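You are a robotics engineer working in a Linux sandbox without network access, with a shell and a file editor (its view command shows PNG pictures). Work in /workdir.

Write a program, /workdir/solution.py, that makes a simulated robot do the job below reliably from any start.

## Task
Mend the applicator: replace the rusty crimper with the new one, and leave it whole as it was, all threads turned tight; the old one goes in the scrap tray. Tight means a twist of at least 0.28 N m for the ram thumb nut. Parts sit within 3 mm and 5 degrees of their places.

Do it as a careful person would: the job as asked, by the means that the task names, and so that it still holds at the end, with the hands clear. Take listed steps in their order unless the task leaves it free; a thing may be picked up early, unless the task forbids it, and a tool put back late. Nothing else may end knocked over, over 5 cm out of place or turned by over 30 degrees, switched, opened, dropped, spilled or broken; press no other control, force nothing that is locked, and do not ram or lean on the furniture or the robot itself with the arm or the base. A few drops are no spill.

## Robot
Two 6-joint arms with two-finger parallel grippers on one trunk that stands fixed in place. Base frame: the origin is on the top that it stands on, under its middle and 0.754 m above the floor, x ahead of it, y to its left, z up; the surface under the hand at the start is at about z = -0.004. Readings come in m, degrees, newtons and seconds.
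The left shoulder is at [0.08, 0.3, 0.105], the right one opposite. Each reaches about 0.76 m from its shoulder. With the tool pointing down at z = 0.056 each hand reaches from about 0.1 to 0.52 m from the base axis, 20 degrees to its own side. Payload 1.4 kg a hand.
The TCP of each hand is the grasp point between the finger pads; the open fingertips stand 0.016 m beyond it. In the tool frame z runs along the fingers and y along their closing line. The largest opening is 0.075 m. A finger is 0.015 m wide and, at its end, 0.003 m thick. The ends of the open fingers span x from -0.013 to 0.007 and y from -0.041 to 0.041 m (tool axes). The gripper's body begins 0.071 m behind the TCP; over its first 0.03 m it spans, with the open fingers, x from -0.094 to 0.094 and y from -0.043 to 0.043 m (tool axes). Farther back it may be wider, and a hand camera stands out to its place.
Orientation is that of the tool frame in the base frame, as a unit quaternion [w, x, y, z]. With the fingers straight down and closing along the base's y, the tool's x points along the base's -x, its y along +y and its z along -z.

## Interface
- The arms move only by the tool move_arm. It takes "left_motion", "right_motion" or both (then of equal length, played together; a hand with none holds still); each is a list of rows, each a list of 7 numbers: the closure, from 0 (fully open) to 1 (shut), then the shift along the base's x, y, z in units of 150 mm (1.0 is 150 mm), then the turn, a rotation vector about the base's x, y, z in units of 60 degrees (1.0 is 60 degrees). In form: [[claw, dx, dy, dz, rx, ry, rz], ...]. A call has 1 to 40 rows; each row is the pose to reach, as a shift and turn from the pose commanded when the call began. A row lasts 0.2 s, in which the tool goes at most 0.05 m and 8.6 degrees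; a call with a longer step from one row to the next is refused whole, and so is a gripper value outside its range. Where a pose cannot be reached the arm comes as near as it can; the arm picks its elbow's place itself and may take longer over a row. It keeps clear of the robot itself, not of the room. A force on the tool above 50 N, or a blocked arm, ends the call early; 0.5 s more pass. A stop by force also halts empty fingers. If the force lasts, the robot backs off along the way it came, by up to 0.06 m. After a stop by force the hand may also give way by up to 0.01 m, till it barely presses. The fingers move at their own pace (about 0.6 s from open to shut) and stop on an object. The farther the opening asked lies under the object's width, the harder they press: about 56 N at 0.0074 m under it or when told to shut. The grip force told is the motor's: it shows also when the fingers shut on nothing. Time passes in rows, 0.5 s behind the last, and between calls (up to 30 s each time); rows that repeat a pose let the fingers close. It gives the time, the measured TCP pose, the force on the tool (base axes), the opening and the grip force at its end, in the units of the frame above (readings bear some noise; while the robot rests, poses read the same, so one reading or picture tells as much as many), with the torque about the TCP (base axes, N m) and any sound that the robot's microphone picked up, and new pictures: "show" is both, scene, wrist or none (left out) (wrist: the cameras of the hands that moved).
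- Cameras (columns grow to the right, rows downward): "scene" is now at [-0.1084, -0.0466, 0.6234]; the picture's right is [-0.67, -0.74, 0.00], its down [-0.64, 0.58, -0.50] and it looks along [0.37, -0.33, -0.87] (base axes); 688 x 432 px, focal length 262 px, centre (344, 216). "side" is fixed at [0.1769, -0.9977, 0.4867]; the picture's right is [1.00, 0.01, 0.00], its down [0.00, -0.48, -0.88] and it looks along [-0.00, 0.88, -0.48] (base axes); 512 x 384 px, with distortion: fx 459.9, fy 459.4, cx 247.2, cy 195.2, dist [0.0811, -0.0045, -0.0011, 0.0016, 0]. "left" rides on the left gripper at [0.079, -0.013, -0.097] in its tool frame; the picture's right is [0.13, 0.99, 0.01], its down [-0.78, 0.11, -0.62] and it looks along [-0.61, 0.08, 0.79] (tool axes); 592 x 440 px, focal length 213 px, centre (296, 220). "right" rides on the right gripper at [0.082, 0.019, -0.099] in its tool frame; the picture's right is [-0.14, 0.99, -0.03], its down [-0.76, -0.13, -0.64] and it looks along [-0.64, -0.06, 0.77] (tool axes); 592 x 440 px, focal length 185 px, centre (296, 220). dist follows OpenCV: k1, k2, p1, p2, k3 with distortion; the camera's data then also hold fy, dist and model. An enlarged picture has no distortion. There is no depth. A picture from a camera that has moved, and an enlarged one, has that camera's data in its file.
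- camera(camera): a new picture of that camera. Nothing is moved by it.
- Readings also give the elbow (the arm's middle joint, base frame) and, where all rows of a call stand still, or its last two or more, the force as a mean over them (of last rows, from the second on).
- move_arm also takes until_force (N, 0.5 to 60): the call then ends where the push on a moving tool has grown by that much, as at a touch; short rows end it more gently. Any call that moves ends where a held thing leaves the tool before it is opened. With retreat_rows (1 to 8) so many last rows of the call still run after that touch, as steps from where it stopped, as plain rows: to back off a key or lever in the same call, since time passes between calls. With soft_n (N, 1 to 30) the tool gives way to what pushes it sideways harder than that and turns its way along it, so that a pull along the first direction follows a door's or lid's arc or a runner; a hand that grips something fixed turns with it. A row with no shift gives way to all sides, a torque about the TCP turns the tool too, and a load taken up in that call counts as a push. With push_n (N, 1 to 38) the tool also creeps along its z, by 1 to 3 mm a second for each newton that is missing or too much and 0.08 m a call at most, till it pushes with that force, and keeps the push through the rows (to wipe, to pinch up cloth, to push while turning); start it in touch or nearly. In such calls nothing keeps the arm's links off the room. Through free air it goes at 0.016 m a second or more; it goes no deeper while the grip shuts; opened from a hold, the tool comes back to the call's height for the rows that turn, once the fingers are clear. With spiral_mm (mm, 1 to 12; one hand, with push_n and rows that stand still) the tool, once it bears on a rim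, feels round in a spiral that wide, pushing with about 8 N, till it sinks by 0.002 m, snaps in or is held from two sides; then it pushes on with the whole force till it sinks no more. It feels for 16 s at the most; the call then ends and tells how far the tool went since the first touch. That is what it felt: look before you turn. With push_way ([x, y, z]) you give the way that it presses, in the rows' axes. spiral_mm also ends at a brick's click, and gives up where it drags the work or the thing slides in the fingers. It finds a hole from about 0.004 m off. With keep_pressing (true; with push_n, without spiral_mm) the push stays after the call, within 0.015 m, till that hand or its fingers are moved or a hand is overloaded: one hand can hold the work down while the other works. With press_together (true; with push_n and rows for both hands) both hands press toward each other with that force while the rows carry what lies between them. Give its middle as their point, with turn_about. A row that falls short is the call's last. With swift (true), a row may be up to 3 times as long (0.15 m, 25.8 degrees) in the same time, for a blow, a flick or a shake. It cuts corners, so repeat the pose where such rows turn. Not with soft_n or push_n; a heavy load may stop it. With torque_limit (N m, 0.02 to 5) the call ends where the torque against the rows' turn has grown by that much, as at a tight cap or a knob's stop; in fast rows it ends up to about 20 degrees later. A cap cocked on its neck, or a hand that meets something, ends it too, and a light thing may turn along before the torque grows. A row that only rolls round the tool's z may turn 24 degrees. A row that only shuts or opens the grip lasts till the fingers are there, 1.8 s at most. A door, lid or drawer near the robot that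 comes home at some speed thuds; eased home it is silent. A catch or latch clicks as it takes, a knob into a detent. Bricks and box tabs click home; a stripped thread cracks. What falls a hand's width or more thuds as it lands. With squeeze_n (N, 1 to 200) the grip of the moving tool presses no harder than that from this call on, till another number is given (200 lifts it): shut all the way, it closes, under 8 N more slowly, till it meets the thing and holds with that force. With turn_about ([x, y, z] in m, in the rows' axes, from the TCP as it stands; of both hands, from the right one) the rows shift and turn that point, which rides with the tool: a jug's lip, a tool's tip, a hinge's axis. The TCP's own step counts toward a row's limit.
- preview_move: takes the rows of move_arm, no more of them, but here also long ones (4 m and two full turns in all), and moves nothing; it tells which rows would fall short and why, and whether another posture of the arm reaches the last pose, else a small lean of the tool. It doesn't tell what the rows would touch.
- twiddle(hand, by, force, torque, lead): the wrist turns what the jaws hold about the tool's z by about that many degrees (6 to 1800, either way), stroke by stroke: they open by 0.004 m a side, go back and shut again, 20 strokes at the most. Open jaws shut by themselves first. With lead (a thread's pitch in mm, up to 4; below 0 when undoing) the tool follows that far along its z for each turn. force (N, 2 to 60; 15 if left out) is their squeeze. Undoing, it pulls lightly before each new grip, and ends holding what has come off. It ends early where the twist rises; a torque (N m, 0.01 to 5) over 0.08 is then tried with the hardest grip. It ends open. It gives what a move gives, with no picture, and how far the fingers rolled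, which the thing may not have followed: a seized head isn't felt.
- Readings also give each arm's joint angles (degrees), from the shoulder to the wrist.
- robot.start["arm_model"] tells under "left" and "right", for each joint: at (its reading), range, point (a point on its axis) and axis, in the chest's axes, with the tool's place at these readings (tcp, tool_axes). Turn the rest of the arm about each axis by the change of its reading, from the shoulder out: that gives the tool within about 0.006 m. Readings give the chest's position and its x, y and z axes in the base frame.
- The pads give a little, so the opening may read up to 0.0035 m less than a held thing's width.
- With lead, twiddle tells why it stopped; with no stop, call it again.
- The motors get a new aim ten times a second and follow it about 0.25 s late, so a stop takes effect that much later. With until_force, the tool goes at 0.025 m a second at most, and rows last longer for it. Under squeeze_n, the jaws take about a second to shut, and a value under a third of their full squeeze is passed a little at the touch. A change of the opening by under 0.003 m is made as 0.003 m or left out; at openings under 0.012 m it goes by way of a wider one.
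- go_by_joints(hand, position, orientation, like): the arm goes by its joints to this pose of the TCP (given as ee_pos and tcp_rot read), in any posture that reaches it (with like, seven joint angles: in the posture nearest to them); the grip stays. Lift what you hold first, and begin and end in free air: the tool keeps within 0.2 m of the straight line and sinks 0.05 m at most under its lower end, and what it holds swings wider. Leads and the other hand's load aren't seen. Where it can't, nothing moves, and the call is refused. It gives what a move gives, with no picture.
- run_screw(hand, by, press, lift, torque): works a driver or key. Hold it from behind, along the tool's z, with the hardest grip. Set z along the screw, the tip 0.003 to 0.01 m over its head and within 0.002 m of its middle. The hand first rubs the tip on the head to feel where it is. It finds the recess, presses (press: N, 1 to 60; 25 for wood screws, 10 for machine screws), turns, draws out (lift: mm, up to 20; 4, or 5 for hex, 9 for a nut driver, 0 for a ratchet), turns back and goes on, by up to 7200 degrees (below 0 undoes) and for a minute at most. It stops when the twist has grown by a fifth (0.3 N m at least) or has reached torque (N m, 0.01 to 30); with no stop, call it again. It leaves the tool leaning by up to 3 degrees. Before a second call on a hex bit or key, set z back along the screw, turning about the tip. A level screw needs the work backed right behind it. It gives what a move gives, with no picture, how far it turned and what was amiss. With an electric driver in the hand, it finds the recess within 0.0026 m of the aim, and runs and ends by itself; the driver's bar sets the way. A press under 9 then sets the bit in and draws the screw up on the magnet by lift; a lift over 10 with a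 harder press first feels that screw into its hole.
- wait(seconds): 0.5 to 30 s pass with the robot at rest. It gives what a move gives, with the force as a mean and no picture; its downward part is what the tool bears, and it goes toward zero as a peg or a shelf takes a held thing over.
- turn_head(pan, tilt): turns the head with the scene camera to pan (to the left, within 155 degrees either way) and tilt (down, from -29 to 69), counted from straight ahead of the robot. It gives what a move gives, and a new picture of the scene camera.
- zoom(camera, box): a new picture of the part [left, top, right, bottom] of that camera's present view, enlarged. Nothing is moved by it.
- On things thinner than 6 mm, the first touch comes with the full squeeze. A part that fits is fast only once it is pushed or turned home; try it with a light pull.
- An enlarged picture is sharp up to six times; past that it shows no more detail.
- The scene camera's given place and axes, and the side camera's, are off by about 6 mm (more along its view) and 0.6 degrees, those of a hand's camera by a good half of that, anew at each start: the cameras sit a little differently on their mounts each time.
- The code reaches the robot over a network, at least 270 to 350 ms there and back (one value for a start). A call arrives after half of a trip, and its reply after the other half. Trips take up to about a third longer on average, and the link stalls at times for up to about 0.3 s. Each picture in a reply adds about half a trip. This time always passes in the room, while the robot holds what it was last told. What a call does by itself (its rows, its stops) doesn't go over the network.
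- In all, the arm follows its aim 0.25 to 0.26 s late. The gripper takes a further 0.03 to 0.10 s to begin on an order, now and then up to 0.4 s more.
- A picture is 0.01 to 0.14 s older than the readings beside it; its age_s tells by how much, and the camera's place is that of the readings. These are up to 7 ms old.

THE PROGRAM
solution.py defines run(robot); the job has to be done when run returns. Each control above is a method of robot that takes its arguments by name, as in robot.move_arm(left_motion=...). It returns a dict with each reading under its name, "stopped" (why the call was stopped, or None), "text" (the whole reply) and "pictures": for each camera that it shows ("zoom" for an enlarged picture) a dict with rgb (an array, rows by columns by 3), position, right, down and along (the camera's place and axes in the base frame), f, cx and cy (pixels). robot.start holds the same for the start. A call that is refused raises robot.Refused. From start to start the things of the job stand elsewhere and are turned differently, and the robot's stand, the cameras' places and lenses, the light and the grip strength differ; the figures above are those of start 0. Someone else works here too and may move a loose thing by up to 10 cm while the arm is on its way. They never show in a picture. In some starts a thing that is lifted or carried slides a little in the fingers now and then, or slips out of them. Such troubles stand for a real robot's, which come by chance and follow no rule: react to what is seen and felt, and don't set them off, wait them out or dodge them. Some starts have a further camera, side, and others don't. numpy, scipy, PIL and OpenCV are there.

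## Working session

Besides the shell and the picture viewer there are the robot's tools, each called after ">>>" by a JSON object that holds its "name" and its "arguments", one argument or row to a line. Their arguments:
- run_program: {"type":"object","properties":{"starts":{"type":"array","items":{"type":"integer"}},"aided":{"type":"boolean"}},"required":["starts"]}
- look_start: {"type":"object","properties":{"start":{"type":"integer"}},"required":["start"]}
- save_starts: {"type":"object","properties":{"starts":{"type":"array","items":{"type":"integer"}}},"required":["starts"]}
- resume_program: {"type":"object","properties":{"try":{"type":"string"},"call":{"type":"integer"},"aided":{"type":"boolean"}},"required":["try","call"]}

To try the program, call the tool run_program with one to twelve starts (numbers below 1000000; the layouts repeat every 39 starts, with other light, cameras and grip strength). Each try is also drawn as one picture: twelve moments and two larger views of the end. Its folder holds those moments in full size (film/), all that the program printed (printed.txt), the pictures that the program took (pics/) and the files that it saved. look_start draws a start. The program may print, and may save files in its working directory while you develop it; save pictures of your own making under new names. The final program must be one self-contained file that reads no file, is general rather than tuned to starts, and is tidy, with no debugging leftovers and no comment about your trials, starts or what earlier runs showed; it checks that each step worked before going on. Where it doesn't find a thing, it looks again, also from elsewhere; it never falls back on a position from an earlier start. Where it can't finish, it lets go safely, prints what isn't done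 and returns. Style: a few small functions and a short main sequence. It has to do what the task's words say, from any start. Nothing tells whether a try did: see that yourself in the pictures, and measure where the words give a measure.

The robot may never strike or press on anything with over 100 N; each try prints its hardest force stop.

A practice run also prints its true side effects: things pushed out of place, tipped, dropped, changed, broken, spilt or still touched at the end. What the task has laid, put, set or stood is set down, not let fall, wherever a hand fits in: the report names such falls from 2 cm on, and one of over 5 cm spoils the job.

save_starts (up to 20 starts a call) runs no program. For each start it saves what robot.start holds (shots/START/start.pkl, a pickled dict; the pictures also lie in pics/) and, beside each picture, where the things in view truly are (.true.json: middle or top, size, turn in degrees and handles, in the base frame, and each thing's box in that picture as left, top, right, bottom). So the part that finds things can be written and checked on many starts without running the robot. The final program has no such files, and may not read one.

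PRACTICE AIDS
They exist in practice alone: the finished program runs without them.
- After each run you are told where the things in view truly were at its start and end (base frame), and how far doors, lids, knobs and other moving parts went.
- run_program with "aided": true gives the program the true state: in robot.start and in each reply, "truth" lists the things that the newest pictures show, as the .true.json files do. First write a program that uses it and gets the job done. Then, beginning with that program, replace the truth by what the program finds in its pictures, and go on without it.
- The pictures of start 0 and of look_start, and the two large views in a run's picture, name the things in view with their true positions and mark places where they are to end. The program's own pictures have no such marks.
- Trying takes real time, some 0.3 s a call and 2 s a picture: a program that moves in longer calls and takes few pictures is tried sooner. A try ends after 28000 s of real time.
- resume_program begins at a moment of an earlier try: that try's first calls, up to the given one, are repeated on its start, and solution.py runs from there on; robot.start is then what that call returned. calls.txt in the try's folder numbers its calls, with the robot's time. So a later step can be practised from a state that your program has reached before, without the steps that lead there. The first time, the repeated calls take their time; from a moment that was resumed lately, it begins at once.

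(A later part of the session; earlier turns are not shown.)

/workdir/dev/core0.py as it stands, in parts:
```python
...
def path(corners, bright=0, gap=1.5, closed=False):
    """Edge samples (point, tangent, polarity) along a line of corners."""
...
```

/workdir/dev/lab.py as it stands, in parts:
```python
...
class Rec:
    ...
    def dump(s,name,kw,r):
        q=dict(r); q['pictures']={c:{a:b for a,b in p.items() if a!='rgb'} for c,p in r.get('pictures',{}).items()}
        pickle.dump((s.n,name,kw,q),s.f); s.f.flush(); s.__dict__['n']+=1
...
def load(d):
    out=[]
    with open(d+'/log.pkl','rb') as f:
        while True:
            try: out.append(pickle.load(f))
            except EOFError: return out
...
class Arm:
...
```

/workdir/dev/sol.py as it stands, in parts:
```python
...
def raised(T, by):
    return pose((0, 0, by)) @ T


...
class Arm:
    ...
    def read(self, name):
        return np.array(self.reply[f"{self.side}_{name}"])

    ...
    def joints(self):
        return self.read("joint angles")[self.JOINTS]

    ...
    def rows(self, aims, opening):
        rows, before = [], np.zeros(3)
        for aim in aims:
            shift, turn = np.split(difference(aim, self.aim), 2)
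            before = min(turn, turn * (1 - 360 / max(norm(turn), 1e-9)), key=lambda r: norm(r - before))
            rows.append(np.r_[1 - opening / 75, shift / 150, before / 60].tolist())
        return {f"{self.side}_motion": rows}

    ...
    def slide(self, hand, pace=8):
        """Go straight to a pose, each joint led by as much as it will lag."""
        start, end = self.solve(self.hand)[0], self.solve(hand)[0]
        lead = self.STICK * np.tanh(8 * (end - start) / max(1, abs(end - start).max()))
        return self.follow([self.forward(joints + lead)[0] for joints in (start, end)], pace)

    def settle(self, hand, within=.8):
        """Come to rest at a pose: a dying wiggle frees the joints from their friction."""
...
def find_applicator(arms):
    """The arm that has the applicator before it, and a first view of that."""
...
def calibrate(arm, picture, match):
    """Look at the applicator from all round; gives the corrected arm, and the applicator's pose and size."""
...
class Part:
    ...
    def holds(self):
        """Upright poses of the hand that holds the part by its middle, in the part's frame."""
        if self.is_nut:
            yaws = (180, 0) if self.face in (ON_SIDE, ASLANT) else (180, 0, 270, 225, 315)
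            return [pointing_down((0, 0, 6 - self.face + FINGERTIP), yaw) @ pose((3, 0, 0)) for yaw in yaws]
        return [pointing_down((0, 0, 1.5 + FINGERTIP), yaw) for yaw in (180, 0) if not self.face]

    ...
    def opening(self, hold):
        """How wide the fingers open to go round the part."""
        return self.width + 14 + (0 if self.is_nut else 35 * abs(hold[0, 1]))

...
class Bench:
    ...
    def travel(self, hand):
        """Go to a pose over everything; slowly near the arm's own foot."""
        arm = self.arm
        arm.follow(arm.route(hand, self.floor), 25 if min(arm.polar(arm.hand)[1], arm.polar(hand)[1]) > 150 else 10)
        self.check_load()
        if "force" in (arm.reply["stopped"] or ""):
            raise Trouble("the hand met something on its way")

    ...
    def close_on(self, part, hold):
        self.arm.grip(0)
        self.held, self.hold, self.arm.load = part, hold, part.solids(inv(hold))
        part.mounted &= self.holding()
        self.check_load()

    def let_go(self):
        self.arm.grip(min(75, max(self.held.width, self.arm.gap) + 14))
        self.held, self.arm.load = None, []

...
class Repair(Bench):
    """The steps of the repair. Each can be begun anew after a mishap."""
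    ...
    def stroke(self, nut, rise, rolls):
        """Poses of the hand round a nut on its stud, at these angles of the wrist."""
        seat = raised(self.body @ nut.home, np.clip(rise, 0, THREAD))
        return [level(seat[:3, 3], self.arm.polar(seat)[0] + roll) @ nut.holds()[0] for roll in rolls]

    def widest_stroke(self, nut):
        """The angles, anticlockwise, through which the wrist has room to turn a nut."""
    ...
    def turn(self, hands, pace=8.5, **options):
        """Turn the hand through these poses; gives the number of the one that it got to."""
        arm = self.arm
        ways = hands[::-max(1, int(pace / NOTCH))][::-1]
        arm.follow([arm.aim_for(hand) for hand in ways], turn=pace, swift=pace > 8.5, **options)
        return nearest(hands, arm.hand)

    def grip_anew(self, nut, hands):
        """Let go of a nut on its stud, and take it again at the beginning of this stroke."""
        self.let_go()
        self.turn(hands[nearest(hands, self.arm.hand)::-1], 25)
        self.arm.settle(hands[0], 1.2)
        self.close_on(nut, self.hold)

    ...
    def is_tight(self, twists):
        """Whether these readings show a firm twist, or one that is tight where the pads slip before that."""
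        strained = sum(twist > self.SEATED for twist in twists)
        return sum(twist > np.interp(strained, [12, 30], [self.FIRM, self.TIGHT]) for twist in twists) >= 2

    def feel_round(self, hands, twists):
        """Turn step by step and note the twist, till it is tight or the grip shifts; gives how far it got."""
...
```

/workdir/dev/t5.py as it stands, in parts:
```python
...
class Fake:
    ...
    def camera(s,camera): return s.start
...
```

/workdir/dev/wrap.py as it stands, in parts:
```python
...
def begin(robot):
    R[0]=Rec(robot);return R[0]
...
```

>>> {"name": "resume_program", "arguments": {
  "try": "037_start2006",
  "call": 290,
  "aided": true
}}

```text
start 2006: the program ran to its end; ended at 654 s after 0 calls; force stops 0; side effects: ar new is still touched; picture: runs/038_start2006/film.png
truly, at the start (base frame, m): crimper middle [0.153, 0.237, 0.015], turned -113.0 degrees; blue spacer middle [0.25, 0.332, 0.041], turned -92.0 degrees; outer punch middle [0.25, 0.317, 0.05], turned -92.0 degrees; clamp plate middle [0.25, 0.332, 0.058], turned -92.0 degrees; ram thumb nut middle [0.251, 0.358, 0.072], turned -147.0 degrees; ram thumb nut middle [0.249, 0.306, 0.071], turned 1.0 degrees; rusty crimper middle [0.249, 0.314, 0.033], turned -92.0 degrees; scrap tray top [0.34, 0.529, 0.001], turned -75.0 degrees; leaflet middle [0.526, 0.327, 0.122], turned -86.0 degrees; anvils bin middle [0.612, -0.311, 0.062], turned -91.0 degrees; scrap tray middle [0.34, 0.529, 0.01], turned -75.0 degrees; crimper rest middle [0.164, 0.232, 0.004], turned -80.0 degrees; dowels bin middle [0.618, -0.149, 0.062], turned -92.0 degrees; spacers bin middle [0.624, 0.013, 0.062], turned -93.0 degrees; guides bin middle [0.646,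 0.624, 0.062], turned -93.0 degrees
truly, at the end (base frame, m): crimper middle [0.351, 0.105, 0.016], turned -91.0 degrees; blue spacer middle [0.234, 0.179, 0.001], turned -92.0 degrees; outer punch middle [0.288, 0.157, 0.001], turned -92.0 degrees; clamp plate middle [0.347, 0.24, 0.001], turned -92.0 degrees; ram thumb nut middle [0.345, 0.399, 0.005], turned 118.0 degrees; ram thumb nut middle [0.343, 0.319, 0.005], turned -3.0 degrees; rusty crimper middle [0.333, 0.526, 0.005], turned 105.0 degrees; scrap tray top [0.34, 0.529, 0.001], turned -75.0 degrees; crimper rest middle [0.168, 0.229, 0.004], turned -80.0 degrees; anvils bin middle [0.612, -0.311, 0.062], turned -91.0 degrees; leaflet middle [0.526, 0.327, 0.122], turned -86.0 degrees; dowels bin middle [0.618, -0.149, 0.062], turned -92.0 degrees; spacers bin middle [0.624, 0.013, 0.062], turned -93.0 degrees; scrap tray middle [0.34, 0.529, 0.01], turned -75.0 degrees
None
clock: 654.1
left_ee_pos: [0.3515, 0.1193, 0.0345]
left_tcp_rot: [-0.019, -0.702, 0.711, -0.023]
left_force: [-1.1, 6.6, 14.7]
left_ft_torque: [-0.67, 0.1, -0.05]
left_finger_gap: 0.0205
left_grip_force: 54.0
left_joint angles: [23.5, 13.1, 0.0, 111.6, 53.7, 87.0, 112.9]
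left_elbow: [0.1329, 0.268, 0.3619]
right_ee_pos: [0.3983, -0.2942, 0.1181]
right_tcp_rot: [-0.013, 0.0, 1.0, 0.004]
right_force: [-0.7, -0.1, -0.2]
right_ft_torque: [0.01, 0.0, 0.0]
right_finger_gap: 0.075
right_grip_force: 0.0
right_joint angles: [0.7, 26.3, 0.0, 73.9, 81.3, 89.5, 0.7]
right_elbow: [0.1969, -0.2978, 0.3421]
left joints allow a turn about the tool's z of: [240.0, 0.0]
chest position: [0.0001, -0.0, 0.1051]
chest axes: [[1.0, 0.0, 0.0002], [0.0, 1.0, 0.0], [-0.0002, 0.0, 1.0]]
head pan, tilt: [36.6, 57.8]
```

```bash
cd /workdir; tail -8 runs/037_start2007/calls.txt; tail -8 runs/037_start2008/calls.txt; cat > solution.py <<'EOF'
import numpy as np
def run(robot):
    def yaws(r):
        return [t.get("turn") for t in r["truth"] if "nut" in str(t.get("name"))] or [t for t in r["truth"] if "nut" in str(t)]
    print(robot.start["left_finger_gap"], robot.start["left_joint angles"])
    print("released", yaws(robot.camera(camera="left")))
    robot.wait(seconds=20)
    r = robot.camera(camera="left")
    print("after 20 s", yaws(r), r.get("left_ft_torque"))
    r = robot.move_arm(left_motion=[[1, 0, 0, 0, 0, 0, 0]] * 2, show="wrist")
    print("gripped", yaws(r), r["left_ft_torque"][2])
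    for i in range(9):
        r = robot.move_arm(left_motion=[[1, 0, 0, 0, 0, 0, -1 / 60]] * 2, show="wrist")
        print(i, yaws(r), r["left_ft_torque"][2], r["left_joint angles"][6])
EOF
python - <<'EOF'
import json,glob
print(json.load(open(sorted(glob.glob('/workdir/shots/0/pics/*.true.json'))[0])).__repr__()[:600])
EOF
```

```text
552 1235.5 s move_arm
553 1236.8 s move_arm
554 1238.1 s move_arm
555 1239.5 s move_arm
556 1241.2 s move_arm
557 1241.5 s zoom
558 1242.0 s zoom
559 1245.4 s move_arm
596 1472.2 s move_arm
597 1473.6 s move_arm
598 1474.9 s move_arm
599 1476.4 s move_arm
600 1478.2 s move_arm
601 1478.5 s zoom
602 1479.1 s zoom
603 1481.9 s move_arm
{'time_s': 0.0, 'things': [{'name': 'crimper', 'centre': [0.174, -0.456, 0.014], 'size': [0.104, 0.02, 0.008], 'yaw': -58.0, 'tilt': 0, 'foot_top_z': [0.009, 0.018]}, {'name': 'blue spacer', 'centre': [0.253, -0.33, 0.039], 'size': [0.069, 0.022, 0.008], 'yaw': -84.0, 'tilt': 0, 'foot_top_z': [0.035, 0.043]}, {'name': 'outer punch', 'centre': [0.255, -0.344, 0.047], 'size': [0.098, 0.024, 0.008], 'yaw': -84.0, 'tilt': 0, 'foot_top_z': [0.043, 0.051]}, {'name': 'clamp plate', 'centre': [0.253, -0.33, 0.055], 'size': [0.069, 0.027, 0.008], 'yaw': -84.0, 'tilt': 0, 'foot_top_z': [0.051, 0.059]}, 
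```

```bash
cd /workdir; cat > solution.py <<'EOF'
def run(robot):
    def yaws(r):
        things = r["truth"]["things"] if isinstance(r["truth"], dict) else r["truth"]
        return [t["yaw"] for t in things if "nut" in t["name"]]
    print(robot.start["left_finger_gap"], robot.start["left_joint angles"])
    print("released", yaws(robot.camera(camera="left")))
    robot.wait(seconds=20)
    r = robot.camera(camera="left")
    print("after 20 s", yaws(r), r.get("left_ft_torque"))
    r = robot.move_arm(left_motion=[[1, 0, 0, 0, 0, 0, 0]] * 2, show="wrist")
    print("gripped", yaws(r), r["left_ft_torque"][2])
    for i in range(12):
        r = robot.move_arm(left_motion=[[1, 0, 0, 0, 0, 0, -1 / 60]] * 2, show="wrist")
        print(i, yaws(r), r["left_ft_torque"][2], r["left_joint angles"][6])
EOF
```

```text
(no output)
```

>>> {"name": "resume_program", "arguments": {
  "try": "037_start2007",
  "call": 555,
  "aided": true
}}

```text
start 2007: the program ran to its end; ended at 1280 s after 16 calls; force stops 0; side effects: ar nut0 is still touched; picture: runs/039_start2007/film.png
truly, at the start (base frame, m): crimper middle [0.348, 0.013, 0.012], turned -101.0 degrees; blue spacer middle [0.248, 0.252, 0.037], turned -93.0 degrees; outer punch middle [0.247, 0.238, 0.045], turned -93.0 degrees; clamp plate middle [0.248, 0.252, 0.053], turned -93.0 degrees; ram thumb nut middle [0.25, 0.277, 0.065], turned 127.0 degrees; ram thumb nut middle [0.247, 0.227, 0.065], turned -67.0 degrees; rusty crimper middle [0.247, 0.235, 0.029], turned -93.0 degrees; scrap tray top [0.183, 0.471, -0.001], turned -124.0 degrees; leaflet middle [0.515, 0.226, 0.124], turned -93.0 degrees; dowels bin middle [0.608, -0.236, 0.058], turned -93.0 degrees; anvils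 bin middle [0.6, -0.398, 0.058], turned -92.0 degrees; scrap tray middle [0.183, 0.471, 0.009], turned -124.0 degrees; crimper rest middle [0.349, 0.017, 0.001], turned -101.0 degrees; spacers bin middle [0.617, -0.074, 0.058], turned -94.0 degrees; guides bin middle [0.649, 0.537, 0.058], turned -94.0 degrees
truly, at the end (base frame, m): crimper middle [0.247, 0.235, 0.029], turned -93.0 degrees; blue spacer middle [0.248, 0.252, 0.037], turned -93.0 degrees; outer punch middle [0.247, 0.238, 0.045], turned -93.0 degrees; clamp plate middle [0.248, 0.252, 0.053], turned -93.0 degrees; ram thumb nut middle [0.25, 0.277, 0.064], turned -151.0 degrees; ram thumb nut middle [0.247, 0.227, 0.064], turned 151.0 degrees; rusty crimper middle [0.181, 0.467, 0.003], turned 56.0 degrees; scrap tray top [0.183, 0.471, -0.001], turned -124.0 degrees; scrap tray middle [0.183, 0.471, 0.009], turned -124.0 degrees; dowels bin middle [0.608, -0.236, 0.058], turned -93.0 degrees; anvils bin middle [0.6, -0.398, 0.058], turned -92.0 degrees; leaflet middle [0.515, 0.226, 0.124], turned -93.0 degrees; crimper rest middle [0.349, 0.017, 0.002], turned -101.0 degrees; spacers bin middle [0.617, -0.074, 0.058], turned -94.0 degrees
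0.0387 [6.6, -11.5, 0.0, 124.6, 62.8, 90.0, 4.3]
released [-151.0, 151.0]
after 20 s [-151.0, 151.0] None
gripped [-151.0, 151.0] 0.06
0 [-151.0, 151.0] 0.16 4.2
1 [-151.0, 151.0] 0.3 3.9
2 [-151.0, 151.0] 0.3 3.3
3 [-151.0, 151.0] 0.31 2.4
4 [-151.0, 151.0] 0.3 1.6
5 [-151.0, 151.0] 0.25 0.5
6 [-151.0, 151.0] 0.25 -0.4
7 [-151.0, 151.0] 0.19 -1.4
8 [-151.0, 151.0] 0.2 -2.2
9 [-151.0, 151.0] 0.15 -3.1
10 [-151.0, 151.0] 0.19 -3.9
11 [-151.0, 151.0] 0.21 -4.5
```

>>> {"name": "resume_program", "arguments": {
  "try": "037_start2008",
  "call": 599,
  "aided": true
}}

```text
start 2008: the program ran to its end; ended at 1518 s after 16 calls; force stops 0; side effects: ar nut0 is still touched; picture: runs/040_start2008/film.png
truly, at the start (base frame, m): crimper middle [0.37, 0.205, 0.008], turned -99.0 degrees; blue spacer middle [0.251, 0.311, 0.031], turned -92.0 degrees; outer punch middle [0.25, 0.297, 0.038], turned -92.0 degrees; clamp plate middle [0.251, 0.311, 0.046], turned -92.0 degrees; ram thumb nut middle [0.251, 0.335, 0.057], turned -92.0 degrees; ram thumb nut middle [0.25, 0.287, 0.059], turned 107.0 degrees; rusty crimper middle [0.25, 0.294, 0.023], turned -92.0 degrees; scrap tray top [0.256, 0.571, -0.005], turned -57.0 degrees; leaflet middle [0.517, 0.301, 0.125], turned -91.0 degrees; crimper rest middle [0.371, 0.209, -0.002], turned -99.0 degrees; anvils bin middle [0.619, -0.33, 0.053], turned -91.0 degrees; dowels bin middle [0.623, -0.168, 0.053], turned -91.0 degrees; scrap tray middle [0.256, 0.571, 0.005], turned -57.0 degrees; spacers bin middle [0.628, -0.006, 0.053], turned -92.0 degrees; guides bin middle [0.644, 0.606, 0.053], turned -92.0 degrees
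truly, at the end (base frame, m): crimper middle [0.25, 0.295, 0.023], turned -91.0 degrees; blue spacer middle [0.25, 0.311, 0.031], turned -91.0 degrees; outer punch middle [0.25, 0.298, 0.038], turned -91.0 degrees; clamp plate middle [0.251, 0.31, 0.046], turned -92.0 degrees; ram thumb nut middle [0.251, 0.335, 0.057], turned -165.0 degrees; ram thumb nut middle [0.25, 0.287, 0.057], turned -47.0 degrees; rusty crimper middle [0.254, 0.568, -0.002], turned 123.0 degrees; scrap tray top [0.256, 0.571, -0.005], turned -57.0 degrees; crimper rest middle [0.371, 0.209, -0.002], turned -99.0 degrees; scrap tray middle [0.256, 0.571, 0.005], turned -57.0 degrees; anvils bin middle [0.619, -0.33, 0.053], turned -91.0 degrees; leaflet middle [0.517, 0.301, 0.125], turned -91.0 degrees; dowels bin middle [0.623, -0.168, 0.053], turned -91.0 degrees; spacers bin middle [0.628, -0.006, 0.053], turned -92.0 degrees
0.0384 [-13.1, -7.2, 0.0, 123.8, 62.8, 90.4, 11.8]
released [-159.0, -47.0]
after 20 s [-159.0, -47.0] None
gripped [-159.0, -47.0] 0.1
0 [-159.0, -47.0] 0.18 11.2
1 [-159.0, -47.0] 0.19 11.1
2 [-160.0, -47.0] 0.35 10.9
3 [-160.0, -47.0] 0.43 10.5
4 [-161.0, -47.0] 0.45 9.9
5 [-161.0, -47.0] 0.44 9.3
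6 [-162.0, -47.0] 0.47 8.4
7 [-163.0, -47.0] 0.45 7.7
8 [-163.0, -47.0] 0.46 6.8
9 [-164.0, -47.0] 0.45 6.0
10 [-164.0, -47.0] 0.44 5.3
11 [-165.0, -47.0] 0.42 4.5
```

```bash
cd /workdir; awk '$1>=470{printf "%s:%.1f:%s ", $1,$2-p,substr($4,1,1)} {p=$2}' runs/037_start2008/calls.txt | fold -w 200; echo; cat dev/wrap.py | head -90
```

```text
470:1.3:m 471:1.3:m 472:1.3:m 473:1.4:m 474:1.3:m 475:1.3:m 476:1.3:m 477:1.3:m 478:1.3:m 479:1.4:m 480:1.5:m 481:3.0:m 482:3.7:m 483:1.6:m 484:1.3:m 485:1.3:m 486:1.4:m 487:1.3:m 488:1.3:m 489:1.3:m 
490:1.4:m 491:1.4:m 492:1.3:m 493:1.4:m 494:1.4:m 495:1.4:m 496:1.7:m 497:0.4:z 498:0.5:z 499:0.7:p 500:6.1:m 501:0.4:z 502:2.8:m 503:3.7:m 504:2.3:m 505:1.6:m 506:0.5:p 507:5.9:m 508:0.4:z 509:0.6:z 
510:3.9:m 511:3.7:m 512:2.8:m 513:1.3:m 514:3.9:m 515:1.5:m 516:2.9:m 517:3.8:m 518:3.7:m 519:1.5:m 520:8.1:m 521:1.5:m 522:3.0:m 523:3.7:m 524:1.5:m 525:6.8:m 526:1.5:m 527:3.1:m 528:3.7:m 529:1.6:m 
530:6.8:m 531:1.6:m 532:2.9:m 533:3.8:m 534:1.5:m 535:6.8:m 536:1.5:m 537:3.1:m 538:3.7:m 539:1.5:m 540:6.7:m 541:1.5:m 542:3.1:m 543:3.7:m 544:1.5:m 545:6.9:m 546:1.5:m 547:3.0:m 548:3.8:m 549:1.5:m 
550:6.7:m 551:1.5:m 552:3.1:m 553:3.8:m 554:3.6:m 555:1.5:m 556:6.9:m 557:1.5:m 558:2.9:m 559:3.7:m 560:1.6:m 561:6.8:m 562:1.5:m 563:3.1:m 564:3.7:m 565:1.5:m 566:1.3:m 567:1.4:m 568:1.3:m 569:1.4:m 
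570:1.4:m 571:1.4:m 572:1.2:m 573:1.4:m 574:1.3:m 575:1.3:m 576:1.3:m 577:1.5:m 578:1.3:m 579:1.2:m 580:1.5:m 581:3.2:m 582:3.7:m 583:1.4:m 584:1.3:m 585:1.4:m 586:1.3:m 587:1.3:m 588:1.3:m 589:1.4:m 
590:1.3:m 591:1.3:m 592:1.3:m 593:1.3:m 594:1.4:m 595:1.5:m 596:1.3:m 597:1.4:m 598:1.3:m 599:1.5:m 600:1.8:m 601:0.3:z 602:0.6:z 603:2.8:m 
import sys,pickle,time,functools; sys.path.insert(0,'/workdir/dev')
import numpy as np, cv2, sol
from sol import *
from lab import Rec,things
np.set_printoptions(precision=1,suppress=True,linewidth=220)
TAG=[''];LOG=open('trace.txt','w',buffering=1);R=[None];DEPTH=[0];T0=time.time()
def log(*a): print(f'{R[0].n-1:4d}'+'  '*DEPTH[0],*a,file=LOG)
_look=Arm.look
def look(self,*a,**k):
    p=_look(self,*a,**k); p.n=self.robot.n-1
    with open('looks.pkl','ab') as f: pickle.dump(dict(n=p.n,camera=p.camera,screens=p.screens,hand=p.camera@inv(self.mount),tag=TAG[0]),f)
    return p
Arm.look=look
def keep(arm,name,**more):
    d=dict(arm.__dict__);d.pop('robot');d['lens']=dict(d['lens']);d['reply']={k:v for k,v in d['reply'].items() if k!='pictures'};pickle.dump((d,more),open(name+'.pkl','wb'))
def back(robot,f):
    R[0]=robot
    d,more=pickle.load(open(f,'rb'));arm=Arm.__new__(Arm);arm.__dict__.update(d);arm.robot=robot;return arm,more
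def keepjob(job):
    if R[0].n<2: return
    d=dict(job.__dict__);d.pop('arm');keep(job.arm,f'job{R[0].n-1}',**d)
def backjob(robot,f):
    arm,d=back(robot,f);job=Repair.__new__(Repair);job.__dict__.update(d);job.arm=arm;return job
def brief(r): return ' | '.join(l for l in r['text'].split('\n') if not l.startswith(('left_','right_','chest','head','clock','left joints','right joints','stops so far')))
def state(arm,ref=None): return f"{'' if ref is None else difference(arm.hand,ref)} F{arm.read('force')} Tz{arm.read('ft_torque')[2]} gap{arm.gap:.1f}"
def say(arm,tag,ref=None): print(tag,arm.robot.n-1,'t',arm.reply['clock'],state(arm,ref),brief(arm.reply))
def rel(s,T): return None if T is None else as_step(inv(s.body)@T)
def holdtxt(h): return f'{h[:3,3]} yaw {heading(h):.1f} tilt {tilt(h):.1f}'
def trace(cls,name,after=None,enter=False):
    if not hasattr(cls,name): return
    f=getattr(cls,name)
    @functools.wraps(f)
    def g(s,*a,**k):
        nm=name+' '+' '.join(x.name for x in a if isinstance(x,Part));old=TAG[0]
        if cls is not Arm and cls is not Picture: TAG[0]=nm
        if enter:
            if DEPTH[0]==0 and isinstance(s,Bench): keepjob(s)
            log('>',nm,'t',s.arm.reply['clock'],'real',int(time.time()-T0));DEPTH[0]+=1
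        try: r=f(s,*a,**k)
        except Trouble as e: log('!!',nm,e);raise
        finally: DEPTH[0]-=enter;TAG[0]=old
        t=after and after(s,r,*a)
        if t: log(nm,t)
        return r
    setattr(cls,name,g)
FITS=[]
trace(Picture,'fit',lambda s,r,*a:FITS.append(r.support))
def top(n): return '%.2f'%max(FITS[-n:])
trace(Arm,'follow',lambda s,r,*a:brief(s.reply)[:200].strip())
trace(Arm,'slide',lambda s,r,h,*a:state(s,h) if TAG[0].startswith(('lower_on','release','take','unscrew','lift_off','pull')) else None)
trace(Arm,'settle',lambda s,r,h,*a:state(s,h) if not TAG[0].startswith('grip_anew') else None)
trace(Bench,'spot',lambda s,r,p,pic,ar,rad,*a:(rad<50 or r.support>.5) and f'r{rad} {r.support:.2f} face {r[2]} {rel(s,r.pose)}')
trace(Bench,'find_tray',lambda s,r:str(rel(s,s.tray)),True)
trace(Bench,'free_place',lambda s,r,*a:str(rel(s,r)))
trace(Bench,'close_on',lambda s,r,*a:f'gap {s.arm.gap-a[0].width:.1f} {holdtxt(s.hold)}' if not TAG[0].startswith('grip_anew') else None)
trace(Bench,'measure_hold',lambda s,r,*a:f'{top(3)} {holdtxt(s.hold)}')
trace(Repair,'see_body',lambda s,r:f'{top(1)} {rel(s,r)}')
trace(Repair,'rise_of',lambda s,r,*a:f'{r and round(r,1)} '+' '.join('%.2f'%x for x in FITS[-int(np.ceil(s.over_studs(a[0],0)/3)):][:4]))
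trace(Repair,'turn',lambda s,r,h,*a:f'{r}/{len(h)-1} {state(s.arm,h[-1])}' if not TAG[0].startswith(('grip_anew','feel')) and r<len(h)-2 else None)
trace(Repair,'feel_round',lambda s,r,h,tw:r and f'{r}/{len(h)-1} {state(s.arm,h[r])} '+' '.join('%d'%(100*t) for t in tw[-16:]))
trace(Repair,'widest_stroke',lambda s,r,*a:f'{r[0]}..{r[-1]} free {a[0].free_turns:.2f}')
trace(Repair,'tray_below',lambda s,r:str(r))
trace(Bench,'choose_hold',lambda s,r,*a:'None' if r is None else holdtxt(r))
trace(Repair,'grip_anew')
trace(Bench,'confirm',lambda s,r,*a:str(r))
for n in('find','fetch','set_down','push','turn_over'): trace(Bench,n,None,True)
for n in('lift_off','lower_on','unscrew','screw_down','lay_aside','scrap','mount','withdraw'): trace(Repair,n,None,True)
def begin(robot):
    R[0]=Rec(robot);return R[0]
_cal=sol.calibrate
def cal(arm,*a):
    arm,body,k=_cal(arm,*a);log(arm.side,'body',body[:3,3],round(heading(body),1),'k %.3f'%k,'off',arm.offsets,'stand',as_step(arm.stand)[3:5],'sag',arm.sag[1:3]*2500);return arm,body,k
sol.calibrate=cal
def whole(robot):
    import shutil;shutil.copy('/workdir/dev/sol.py','sol_used.py')
    sol.run(begin(robot));print('real',int(time.time()-T0))
```

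```bash
cd /workdir; sed -n 1,40p dev/lab.py | cut -c1-200; cat > dev/tight.py <<'EOF'
import sys; sys.path.insert(0,'/workdir/dev')
import wrap
from wrap import *
def run(robot):
    robot=begin(robot);rng=np.random.default_rng(1)
    sides=["left","right"][::1 if robot.start["head pan, tilt"][0]>0 else -1]
    job=Repair(*sol.calibrate(*find_applicator([Arm(robot,s) for s in sides])));arm=job.arm
    def past(nut):
        t=robot.camera(camera=arm.side)['truth'];t=t['things'] if isinstance(t,dict) else t
        seat=(job.body@nut.home)[:3,3]/1000
        ns=sorted([x for x in t if 'nut' in x['name']],key=lambda x:x['centre'][1])
        if len(ns)<2: ns=[min(ns,key=lambda x:norm(np.array(x['centre'][:2])-seat[:2]))]*2 if ns else None
        if not ns: return np.nan
        return (YAW-ns[job.nuts.index(nut)]['yaw']+180)%360-180
    t=robot.camera(camera=arm.side)['truth'];t=t['things'] if isinstance(t,dict) else t
    YAW=np.mean([x['yaw'] for x in t if x['name'] in('clamp plate','outer punch','blue spacer','rusty crimper')])
    out=[];plain=job.turn
    for rep in range(3):
        for nut in job.nuts:
            rolls=job.widest_stroke(nut);hands=job.stroke(nut,0,rolls)
            arm.opening=nut.opening(hands[0]);job.travel(raised(hands[0],28));arm.settle(raised(hands[0],20),2);arm.settle(hands[0],1.2)
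            job.close_on(nut,nut.holds()[0])
            if rep: job.turn(hands[:rng.integers(25,57)])
            rolls=rolls[::-1];rows=[]
            class L(list):
                def append(s,x): list.append(s,x);rows.append((past(nut),x,arm.joints[5],arm.gap,*arm.read('force'),len(strokes)))
            twists=L();strokes=[]
            for _ in range(6):
                hands=job.stroke(nut,0,rolls);job.grip_anew(nut,hands);strokes.append(1)
                job.feel_round(hands,twists)
                if job.is_tight(twists): break
            job.let_go();arm.slide(raised(arm.hand,28),12)
            out.append(np.array(rows));pickle.dump(out,open('tight.pkl','wb'))
            print('%.0f'%past(nut),end=' ')
    print('k %.2f'%job.scale)
EOF
cp dev/tight.py solution.py
```

```text
import numpy as np, pickle
from scipy.spatial.transform import Rotation as Rot
class Rec:
    """records all calls"""
    def __init__(s,robot,keep=True):
        s.__dict__['r']=robot; s.__dict__['f']=open('log.pkl','wb'); s.__dict__['n']=0
        s.dump('start',{},robot.start)
    def dump(s,name,kw,r):
        q=dict(r); q['pictures']={c:{a:b for a,b in p.items() if a!='rgb'} for c,p in r.get('pictures',{}).items()}
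        pickle.dump((s.n,name,kw,q),s.f); s.f.flush(); s.__dict__['n']+=1
    def __getattr__(s,name):
        a=getattr(s.r,name)
        if name in('start','Refused'): return a
        def call(**kw):
            r=a(**kw); s.dump(name,kw,r); return r
        return call
def load(d):
    out=[]
    with open(d+'/log.pkl','rb') as f:
        while True:
            try: out.append(pickle.load(f))
            except EOFError: return out
def quat(q): return Rot.from_quat([q[1],q[2],q[3],q[0]]).as_matrix()
def down(psi):
    c,s=np.cos(np.radians(psi)),np.sin(np.radians(psi))
    return np.array([[c,s,0],[s,-c,0],[0,0,-1.]])
def proj(p,X):
    d=np.array(X)-p['position']; z=d@p['along']
    return np.array([p['cx']+p['f']*(d@p['right'])/z,p['cy']+p['f']*(d@p['down'])/z])
def things(r):
    t=r['truth']; t=t['things'] if isinstance(t,dict) else t
    return t
class Arm:
    def __init__(s,robot,h): s.robot=robot; s.h=h; s.r=robot.start; s.claw=0
    @property
    def p(s): return np.array(s.r[s.h+'_ee_pos'])
    @property
    def R(s): return quat(s.r[s.h+'_tcp_rot'])
    def rel(s,d,w=(0,0,0),claw=None,step=.025,n=None,**kw):
        if claw is not None: s.claw=claw
```

>>> {"name": "run_program", "arguments": {
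  "starts": [2008,2007,2000,2005,2009,2010,2001,2011],
  "aided": true
}}

```text
start 2008: the program ran to its end; ended at 567 s after 422 calls; force stops 0; side effects: none; picture: runs/041_start2008/film.png
truly, at the start (base frame, m): crimper middle [0.37, 0.205, 0.008], turned -99.0 degrees; blue spacer middle [0.251, 0.311, 0.031], turned -92.0 degrees; outer punch middle [0.25, 0.297, 0.038], turned -92.0 degrees; clamp plate middle [0.251, 0.311, 0.046], turned -92.0 degrees; ram thumb nut middle [0.251, 0.335, 0.057], turned -92.0 degrees; ram thumb nut middle [0.25, 0.287, 0.059], turned 107.0 degrees; rusty crimper middle [0.25, 0.294, 0.023], turned -92.0 degrees; scrap tray top [0.256, 0.571, -0.005], turned -57.0 degrees; leaflet middle [0.517, 0.301, 0.125], turned -91.0 degrees; crimper rest middle [0.371, 0.209, -0.002], turned -99.0 degrees; anvils bin middle [0.619, -0.33, 0.053], turned -91.0 degrees; dowels bin middle [0.623, -0.168, 0.053], turned -91.0 degrees; scrap tray middle [0.256, 0.571, 0.005], turned -57.0 degrees; spacers bin middle [0.628, -0.006, 0.053], turned -92.0 degrees; guides bin middle [0.644, 0.606, 0.053], turned -92.0 degrees
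truly, at the end (base frame, m): crimper middle [0.37, 0.205, 0.008], turned -99.0 degrees; blue spacer middle [0.251, 0.311, 0.031], turned -92.0 degrees; outer punch middle [0.25, 0.297, 0.038], turned -92.0 degrees; clamp plate middle [0.251, 0.311, 0.046], turned -92.0 degrees; ram thumb nut middle [0.251, 0.335, 0.057], turned -136.0 degrees; ram thumb nut middle [0.25, 0.287, 0.057], turned -134.0 degrees; rusty crimper middle [0.25, 0.294, 0.023], turned -92.0 degrees; scrap tray top [0.256, 0.571, -0.005], turned -57.0 degrees; crimper rest middle [0.371, 0.209, -0.002], turned -99.0 degrees; anvils bin middle [0.619, -0.33, 0.053], turned -91.0 degrees; leaflet middle [0.517, 0.301, 0.125], turned -91.0 degrees; scrap tray middle [0.256, 0.571, 0.005], turned -57.0 degrees; dowels bin middle [0.623, -0.168, 0.053], turned -91.0 degrees; spacers bin middle [0.628, -0.006, 0.053], turned -92.0 degrees
37 43 38 38 42 44 k 0.96

start 2007: the program ran to its end; ended at 562 s after 452 calls; force stops 0; side effects: none; picture: runs/041_start2007/film.png
truly, at the start (base frame, m): crimper middle [0.348, 0.013, 0.012], turned -101.0 degrees; blue spacer middle [0.248, 0.252, 0.037], turned -93.0 degrees; outer punch middle [0.247, 0.238, 0.045], turned -93.0 degrees; clamp plate middle [0.248, 0.252, 0.053], turned -93.0 degrees; ram thumb nut middle [0.25, 0.277, 0.065], turned 127.0 degrees; ram thumb nut middle [0.247, 0.227, 0.065], turned -67.0 degrees; rusty crimper middle [0.247, 0.235, 0.029], turned -93.0 degrees; scrap tray top [0.183, 0.471, -0.001], turned -124.0 degrees; leaflet middle [0.515, 0.226, 0.124], turned -93.0 degrees; dowels bin middle [0.608, -0.236, 0.058], turned -93.0 degrees; anvils bin middle [0.6, -0.398, 0.058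], turned -92.0 degrees; scrap tray middle [0.183, 0.471, 0.009], turned -124.0 degrees; crimper rest middle [0.349, 0.017, 0.001], turned -101.0 degrees; spacers bin middle [0.617, -0.074, 0.058], turned -94.0 degrees; guides bin middle [0.649, 0.537, 0.058], turned -94.0 degrees
truly, at the end (base frame, m): crimper middle [0.348, 0.013, 0.012], turned -101.0 degrees; blue spacer middle [0.248, 0.252, 0.037], turned -93.0 degrees; outer punch middle [0.248, 0.238, 0.045], turned -93.0 degrees; clamp plate middle [0.248, 0.252, 0.053], turned -93.0 degrees; ram thumb nut middle [0.25, 0.277, 0.064], turned -127.0 degrees; ram thumb nut middle [0.247, 0.227, 0.064], turned -130.0 degrees; rusty crimper middle [0.247, 0.235, 0.029], turned -93.0 degrees; scrap tray top [0.183, 0.471, -0.001], turned -124.0 degrees; scrap tray middle [0.183, 0.471, 0.009], turned -124.0 degrees; dowels bin middle [0.608, -0.236, 0.058], turned -93.0 degrees; anvils bin middle [0.6, -0.398, 0.058], turned -92.0 degrees; leaflet middle [0.515, 0.226, 0.124], turned -93.0 degrees; crimper rest middle [0.349, 0.017, 0.001], turned -101.0 degrees; spacers bin middle [0.617, -0.074, 0.058], turned -94.0 degrees
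32 40 37 37 37 34 k 1.00

start 2000: the program ran to its end; ended at 559 s after 437 calls; force stops 0; side effects: none; picture: runs/041_start2000/film.png
truly, at the start (base frame, m): crimper middle [0.326, 0.158, 0.014], turned 84.0 degrees; blue spacer middle [0.209, 0.364, 0.037], turned -86.0 degrees; outer punch middle [0.21, 0.35, 0.045], turned -86.0 degrees; clamp plate middle [0.209, 0.364, 0.053], turned -86.0 degrees; ram thumb nut middle [0.207, 0.388, 0.064], turned 84.0 degrees; ram thumb nut middle [0.211, 0.34, 0.065], turned 34.0 degrees; rusty crimper middle [0.21, 0.347, 0.03], turned -86.0 degrees; scrap tray top [0.234, 0.634, 0.001], turned -74.0 degrees; scrap tray middle [0.234, 0.634, 0.01], turned -74.0 degrees; anvils bin middle [0.637, -0.238, 0.057], turned -85.0 degrees; dowels bin middle [0.626, -0.077, 0.057], turned -85.0 degrees; leaflet middle [0.477, 0.382, 0.129], turned -86.0 degrees; crimper rest middle [0.313, 0.158, 0.004], turned -75.0 degrees
truly, at the end (base frame, m): crimper middle [0.326, 0.158, 0.014], turned 84.0 degrees; blue spacer middle [0.209, 0.364, 0.037], turned -86.0 degrees; outer punch middle [0.21, 0.35, 0.045], turned -86.0 degrees; clamp plate middle [0.209, 0.364, 0.053], turned -86.0 degrees; ram thumb nut middle [0.207, 0.388, 0.064], turned -125.0 degrees; ram thumb nut middle [0.211, 0.34, 0.064], turned -121.0 degrees; rusty crimper middle [0.21, 0.347, 0.03], turned -86.0 degrees; scrap tray top [0.234, 0.634, 0.001], turned -74.0 degrees; leaflet middle [0.477, 0.382, 0.129], turned -86.0 degrees; crimper rest middle [0.313, 0.158, 0.004], turned -75.0 degrees; anvils bin middle [0.637, -0.238, 0.057], turned -85.0 degrees; scrap tray middle [0.234, 0.634, 0.01], turned -74.0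 degrees; dowels bin middle [0.626, -0.077, 0.057], turned -85.0 degrees
30 38 37 32 35 39 k 0.97

start 2005: the program ran to its end; ended at 576 s after 465 calls; force stops 0; side effects: none; picture: runs/041_start2005/film.png
truly, at the start (base frame, m): crimper middle [0.232, 0.108, 0.012], turned -77.0 degrees; blue spacer middle [0.255, 0.322, 0.036], turned -91.0 degrees; outer punch middle [0.255, 0.308, 0.043], turned -91.0 degrees; clamp plate middle [0.255, 0.322, 0.051], turned -92.0 degrees; ram thumb nut middle [0.256, 0.346, 0.063], turned 14.0 degrees; ram thumb nut middle [0.255, 0.297, 0.064], turned 132.0 degrees; rusty crimper middle [0.255, 0.305, 0.028], turned -91.0 degrees; scrap tray top [0.176, 0.505, -0.001], turned -95.0 degrees; leaflet middle [0.524, 0.314, 0.133], turned -91.0 degrees; anvils bin middle [0.625, -0.318, 0.054], turned -91.0 degrees; crimper rest middle [0.22, 0.106, 0.001], turned -101.0 degrees; dowels bin middle [0.629, -0.156, 0.054], turned -91.0 degrees; scrap tray middle [0.176, 0.505, 0.009], turned -95.0 degrees; spacers bin middle [0.633, 0.006, 0.054], turned -92.0 degrees; guides bin middle [0.648, 0.618, 0.054], turned -92.0 degrees
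truly, at the end (base frame, m): crimper middle [0.232, 0.108, 0.012], turned -77.0 degrees; blue spacer middle [0.256, 0.322, 0.036], turned -91.0 degrees; outer punch middle [0.255, 0.308, 0.043], turned -91.0 degrees; clamp plate middle [0.256, 0.322, 0.051], turned -92.0 degrees; ram thumb nut middle [0.256, 0.346, 0.062], turned -126.0 degrees; ram thumb nut middle [0.255, 0.297, 0.062], turned -130.0 degrees; rusty crimper middle [0.255, 0.305, 0.028], turned -91.0 degrees; scrap tray top [0.176, 0.505, -0.001], turned -95.0 degrees; scrap tray middle [0.176, 0.505, 0.009], turned -95.0 degrees; anvils bin middle [0.625, -0.318, 0.054], turned -91.0 degrees; leaflet middle [0.524, 0.314, 0.133], turned -91.0 degrees; crimper rest middle [0.22, 0.106, 0.001], turned -101.0 degrees; dowels bin middle [0.629, -0.156, 0.054], turned -91.0 degrees; spacers bin middle [0.633, 0.006, 0.054], turned -92.0 degrees
29 36 36 38 39 35 k 0.98

start 2009: the program ran to its end; ended at 375 s after 257 calls; force stops 0; side effects: none; picture: runs/041_start2009/film.png
truly, at the start (base frame, m): crimper middle [0.246, 0.081, 0.01], turned 125.0 degrees; blue spacer middle [0.268, 0.257, 0.035], turned -88.0 degrees; outer punch middle [0.268, 0.244, 0.043], turned -88.0 degrees; clamp plate middle [0.268, 0.257, 0.051], turned -88.0 degrees; ram thumb nut middle [0.267, 0.282, 0.062], turned -88.0 degrees; ram thumb nut middle [0.269, 0.233, 0.062], turned -88.0 degrees; rusty crimper middle [0.268, 0.241, 0.027], turned -88.0 degrees; scrap tray top [0.208, 0.516, -0.003], turned -100.0 degrees; leaflet middle [0.502, 0.269, 0.126], turned -91.0 degrees; crimper rest middle [0.236, 0.076, 0.0], turned -48.0 degrees; anvils bin middle [0.679, -0.356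, 0.051], turned -87.0 degrees; dowels bin middle [0.672, -0.194, 0.051], turned -87.0 degrees; scrap tray middle [0.208, 0.516, 0.007], turned -100.0 degrees; guides bin middle [0.64, 0.579, 0.051], turned -88.0 degrees; spacers bin middle [0.665, -0.032, 0.051], turned -88.0 degrees
truly, at the end (base frame, m): crimper middle [0.246, 0.081, 0.01], turned 125.0 degrees; blue spacer middle [0.268, 0.257, 0.035], turned -88.0 degrees; outer punch middle [0.268, 0.244, 0.043], turned -88.0 degrees; clamp plate middle [0.268, 0.257, 0.051], turned -88.0 degrees; ram thumb nut middle [0.267, 0.282, 0.062], turned -124.0 degrees; ram thumb nut middle [0.269, 0.233, 0.062], turned -124.0 degrees; rusty crimper middle [0.268, 0.241, 0.027], turned -88.0 degrees; scrap tray top [0.208, 0.516, -0.003], turned -100.0 degrees; leaflet middle [0.502, 0.269, 0.126], turned -91.0 degrees; crimper rest middle [0.236, 0.076, 0.0], turned -48.0 degrees; scrap tray middle [0.208, 0.516, 0.007], turned -100.0 degrees; anvils bin middle [0.679, -0.356, 0.051], turned -87.0 degrees; dowels bin middle [0.672, -0.194, 0.051], turned -87.0 degrees; spacers bin middle [0.665, -0.032, 0.051], turned -88.0 degrees
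23 33 32 31 36 36 k 1.00

start 2010: the program ran to its end; ended at 465 s after 323 calls; force stops 0; side effects: the hand isn't clear of ar nut0; picture: runs/041_start2010/film.png
truly, at the start (base frame, m): crimper middle [0.211, 0.105, 0.016], turned -116.0 degrees; blue spacer middle [0.236, 0.302, 0.043], turned -94.0 degrees; outer punch middle [0.235, 0.287, 0.051], turned -94.0 degrees; clamp plate middle [0.236, 0.302, 0.059], turned -94.0 degrees; ram thumb nut middle [0.238, 0.328, 0.073], turned -141.0 degrees; ram thumb nut middle [0.234, 0.276, 0.072], turned -94.0 degrees; rusty crimper middle [0.235, 0.284, 0.034], turned -94.0 degrees; scrap tray top [0.145, 0.492, 0.002], turned -136.0 degrees; leaflet middle [0.504, 0.282, 0.13], turned -94.0 degrees; anvils bin middle [0.571, -0.355, 0.063], turned -94.0 degrees; dowels bin middle [0.584, -0.194, 0.063], turned -94.0 degrees; crimper rest middle [0.213, 0.109, 0.005], turned -116.0 degrees; scrap tray middle [0.145, 0.492, 0.012], turned -136.0 degrees; spacers bin middle [0.596, -0.032, 0.063], turned -95.0 degrees; guides bin middle [0.644, 0.578, 0.063], turned -95.0 degrees
truly, at the end (base frame, m): crimper middle [0.211, 0.105, 0.016], turned -116.0 degrees; blue spacer middle [0.236, 0.302, 0.043], turned -95.0 degrees; outer punch middle [0.235, 0.287, 0.051], turned -95.0 degrees; clamp plate middle [0.236, 0.302, 0.059], turned -95.0 degrees; ram thumb nut middle [0.238, 0.328, 0.072], turned -128.0 degrees; ram thumb nut middle [0.234, 0.276, 0.072], turned -133.0 degrees; rusty crimper middle [0.235, 0.284, 0.034], turned -94.0 degrees; scrap tray top [0.145, 0.492, 0.002], turned -136.0 degrees; anvils bin middle [0.571, -0.355, 0.063], turned -94.0 degrees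; scrap tray middle [0.145, 0.492, 0.012], turned -136.0 degrees; dowels bin middle [0.584, -0.194, 0.063], turned -94.0 degrees; crimper rest middle [0.213, 0.109, 0.005], turned -116.0 degrees; leaflet middle [0.504, 0.282, 0.13], turned -94.0 degrees; spacers bin middle [0.596, -0.032, 0.063], turned -95.0 degrees
37 36 42 37 39 34 k 1.06

start 2001: the program ran to its end; ended at 535 s after 388 calls; force stops 0; side effects: none; picture: runs/041_start2001/film.png
truly, at the start (base frame, m): crimper middle [0.282, -0.513, 0.011], turned 109.0 degrees; blue spacer middle [0.306, -0.293, 0.038], turned -84.0 degrees; outer punch middle [0.307, -0.308, 0.046], turned -84.0 degrees; clamp plate middle [0.306, -0.293, 0.055], turned -84.0 degrees; ram thumb nut middle [0.303, -0.267, 0.068], turned -141.0 degrees; ram thumb nut middle [0.308, -0.319, 0.069], turned 101.0 degrees; rusty crimper middle [0.308, -0.311, 0.03], turned -84.0 degrees; scrap tray top [0.147, -0.031, -0.002], turned -87.0 degrees; leaflet middle [0.545, -0.269, 0.125], turned -79.0 degrees; shims bin middle [0.633, 0.379, 0.053], turned -85.0 degrees; pawls bin middle [0.64, 0.213, 0.053], turned -85.0 degrees; crimper rest middle [0.277, -0.515, 0.0], turned -71.0 degrees; guides bin middle [0.657, 0.052, 0.053], turned -85.0 degrees; scrap tray middle [0.147, -0.031, 0.007], turned -87.0 degrees; spacers bin middle [0.72, -0.557, 0.053], turned -85.0 degrees; washers bin middle [0.591, 0.683, 0.053], turned -83.0 degrees
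truly, at the end (base frame, m): crimper middle [0.282, -0.513, 0.011], turned 109.0 degrees; blue spacer middle [0.306, -0.293, 0.038], turned -84.0 degrees; outer punch middle [0.307, -0.308, 0.046], turned -84.0 degrees; clamp plate middle [0.306, -0.293, 0.055], turned -84.0 degrees; ram thumb nut middle [0.303, -0.267, 0.067], turned -130.0 degrees; ram thumb nut middle [0.308, -0.319, 0.067], turned -134.0 degrees; rusty crimper middle [0.308, -0.311, 0.03], turned -84.0 degrees; scrap tray top [0.147, -0.031, -0.002], turned -87.0 degrees; leaflet middle [0.545, -0.269, 0.125], turned -79.0 degrees; shims bin middle [0.633, 0.379, 0.053], turned -85.0 degrees; crimper rest middle [0.277, -0.515, 0.0], turned -71.0 degrees; pawls bin middle [0.64, 0.213, 0.053], turned -85.0 degrees; scrap tray middle [0.147, -0.031, 0.007], turned -87.0 degrees; guides bin middle [0.657, 0.052, 0.053], turned -85.0 degrees; washers bin middle [0.591, 0.683, 0.053], turned -83.0 degrees
40 41 47 41 50 46 k 1.06

start 2011: the program ran to its end; ended at 520 s after 402 calls; force stops 0; side effects: none; picture: runs/041_start2011/film.png
truly, at the start (base frame, m): crimper middle [0.368, -0.47, 0.014], turned -78.0 degrees; blue spacer middle [0.279, -0.322, 0.041], turned -84.0 degrees; outer punch middle [0.281, -0.336, 0.049], turned -84.0 degrees; clamp plate middle [0.279, -0.322, 0.057], turned -84.0 degrees; ram thumb nut middle [0.277, -0.296, 0.069], turned -94.0 degrees; ram thumb nut middle [0.282, -0.347, 0.068], turned -84.0 degrees; rusty crimper middle [0.281, -0.339, 0.033], turned -84.0 degrees; scrap tray top [0.173, -0.097, 0.002], turned -94.0 degrees; leaflet middle [0.547, -0.294, 0.137], turned -84.0 degrees; crimper rest middle [0.367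, -0.475, 0.004], turned -95.0 degrees; shims bin middle [0.591, 0.343, 0.063], turned -85.0 degrees; pawls bin middle [0.615, 0.183, 0.063], turned -85.0 degrees; scrap tray middle [0.173, -0.097, 0.012], turned -94.0 degrees; guides bin middle [0.632, 0.022, 0.063], turned -85.0 degrees; washers bin middle [0.568, 0.652, 0.063], turned -83.0 degrees; spacers bin middle [0.693, -0.587, 0.063], turned -85.0 degrees
truly, at the end (base frame, m): crimper middle [0.368, -0.47, 0.014], turned -78.0 degrees; blue spacer middle [0.279, -0.322, 0.041], turned -84.0 degrees; outer punch middle [0.281, -0.336, 0.049], turned -84.0 degrees; clamp plate middle [0.279, -0.322, 0.057], turned -84.0 degrees; ram thumb nut middle [0.277, -0.296, 0.068], turned -120.0 degrees; ram thumb nut middle [0.282, -0.347, 0.068], turned -121.0 degrees; rusty crimper middle [0.281, -0.339, 0.033], turned -84.0 degrees; scrap tray top [0.173, -0.097, 0.002], turned -94.0 degrees; shims bin middle [0.591, 0.343, 0.063], turned -85.0 degrees; crimper rest middle [0.367, -0.475, 0.004], turned -95.0 degrees; scrap tray middle [0.173, -0.097, 0.012], turned -94.0 degrees; leaflet middle [0.547, -0.294, 0.137], turned -84.0 degrees; pawls bin middle [0.615, 0.183, 0.063], turned -85.0 degrees; guides bin middle [0.632, 0.022, 0.063], turned -85.0 degrees; washers bin middle [0.568, 0.652, 0.063], turned -83.0 degrees
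43 38 32 39 37 36 k 1.01
```

```bash
cd /workdir; cat > dev/t40.py <<'EOF'
import pickle,glob,sys,numpy as np,cv2
ds=sorted(glob.glob(f'/workdir/runs/{sys.argv[1]}_*'))
W,H=380,300;img=np.full((H*((len(ds)+3)//4),W*4,3),255,'u1')
cols=[(255,0,0),(0,160,0),(0,0,255),(0,160,160),(160,0,160),(0,0,0)]
for i,d in enumerate(ds):
    x0,y0=i%4*W,i//4*H
    P=lambda a,t:(int(x0+20+(np.clip(a,-20,55)+20)*4.6),int(y0+H-30-np.clip(t,-.1,1)*260))
    for t in (0,.2,.4,.6,.8): cv2.line(img,P(-20,t),P(55,t),(210,)*3);cv2.putText(img,str(t),P(-20,t),0,.35,(0,0,0))
    for a in range(-20,55,10): cv2.line(img,P(a,0),P(a,1),(210,)*3);cv2.putText(img,str(a),P(a,-.07),0,.35,(0,0,0))
    cv2.putText(img,d[-4:],P(-10,.9),0,.6,(0,0,0))
    for c,r in zip(cols,pickle.load(open(d+'/tight.pkl','rb'))):
        r=r[~np.isnan(r[:,0])]
        for a,b in zip(r,r[1:]): cv2.line(img,P(*a[:2]),P(*b[:2]),c,1,cv2.LINE_AA)
        for a in r: cv2.circle(img,P(*a[:2]),2,c,-1)
cv2.imwrite('/workdir/dev/m.png',img)
EOF
python dev/t40.py 041
```

```text
(no output)
```

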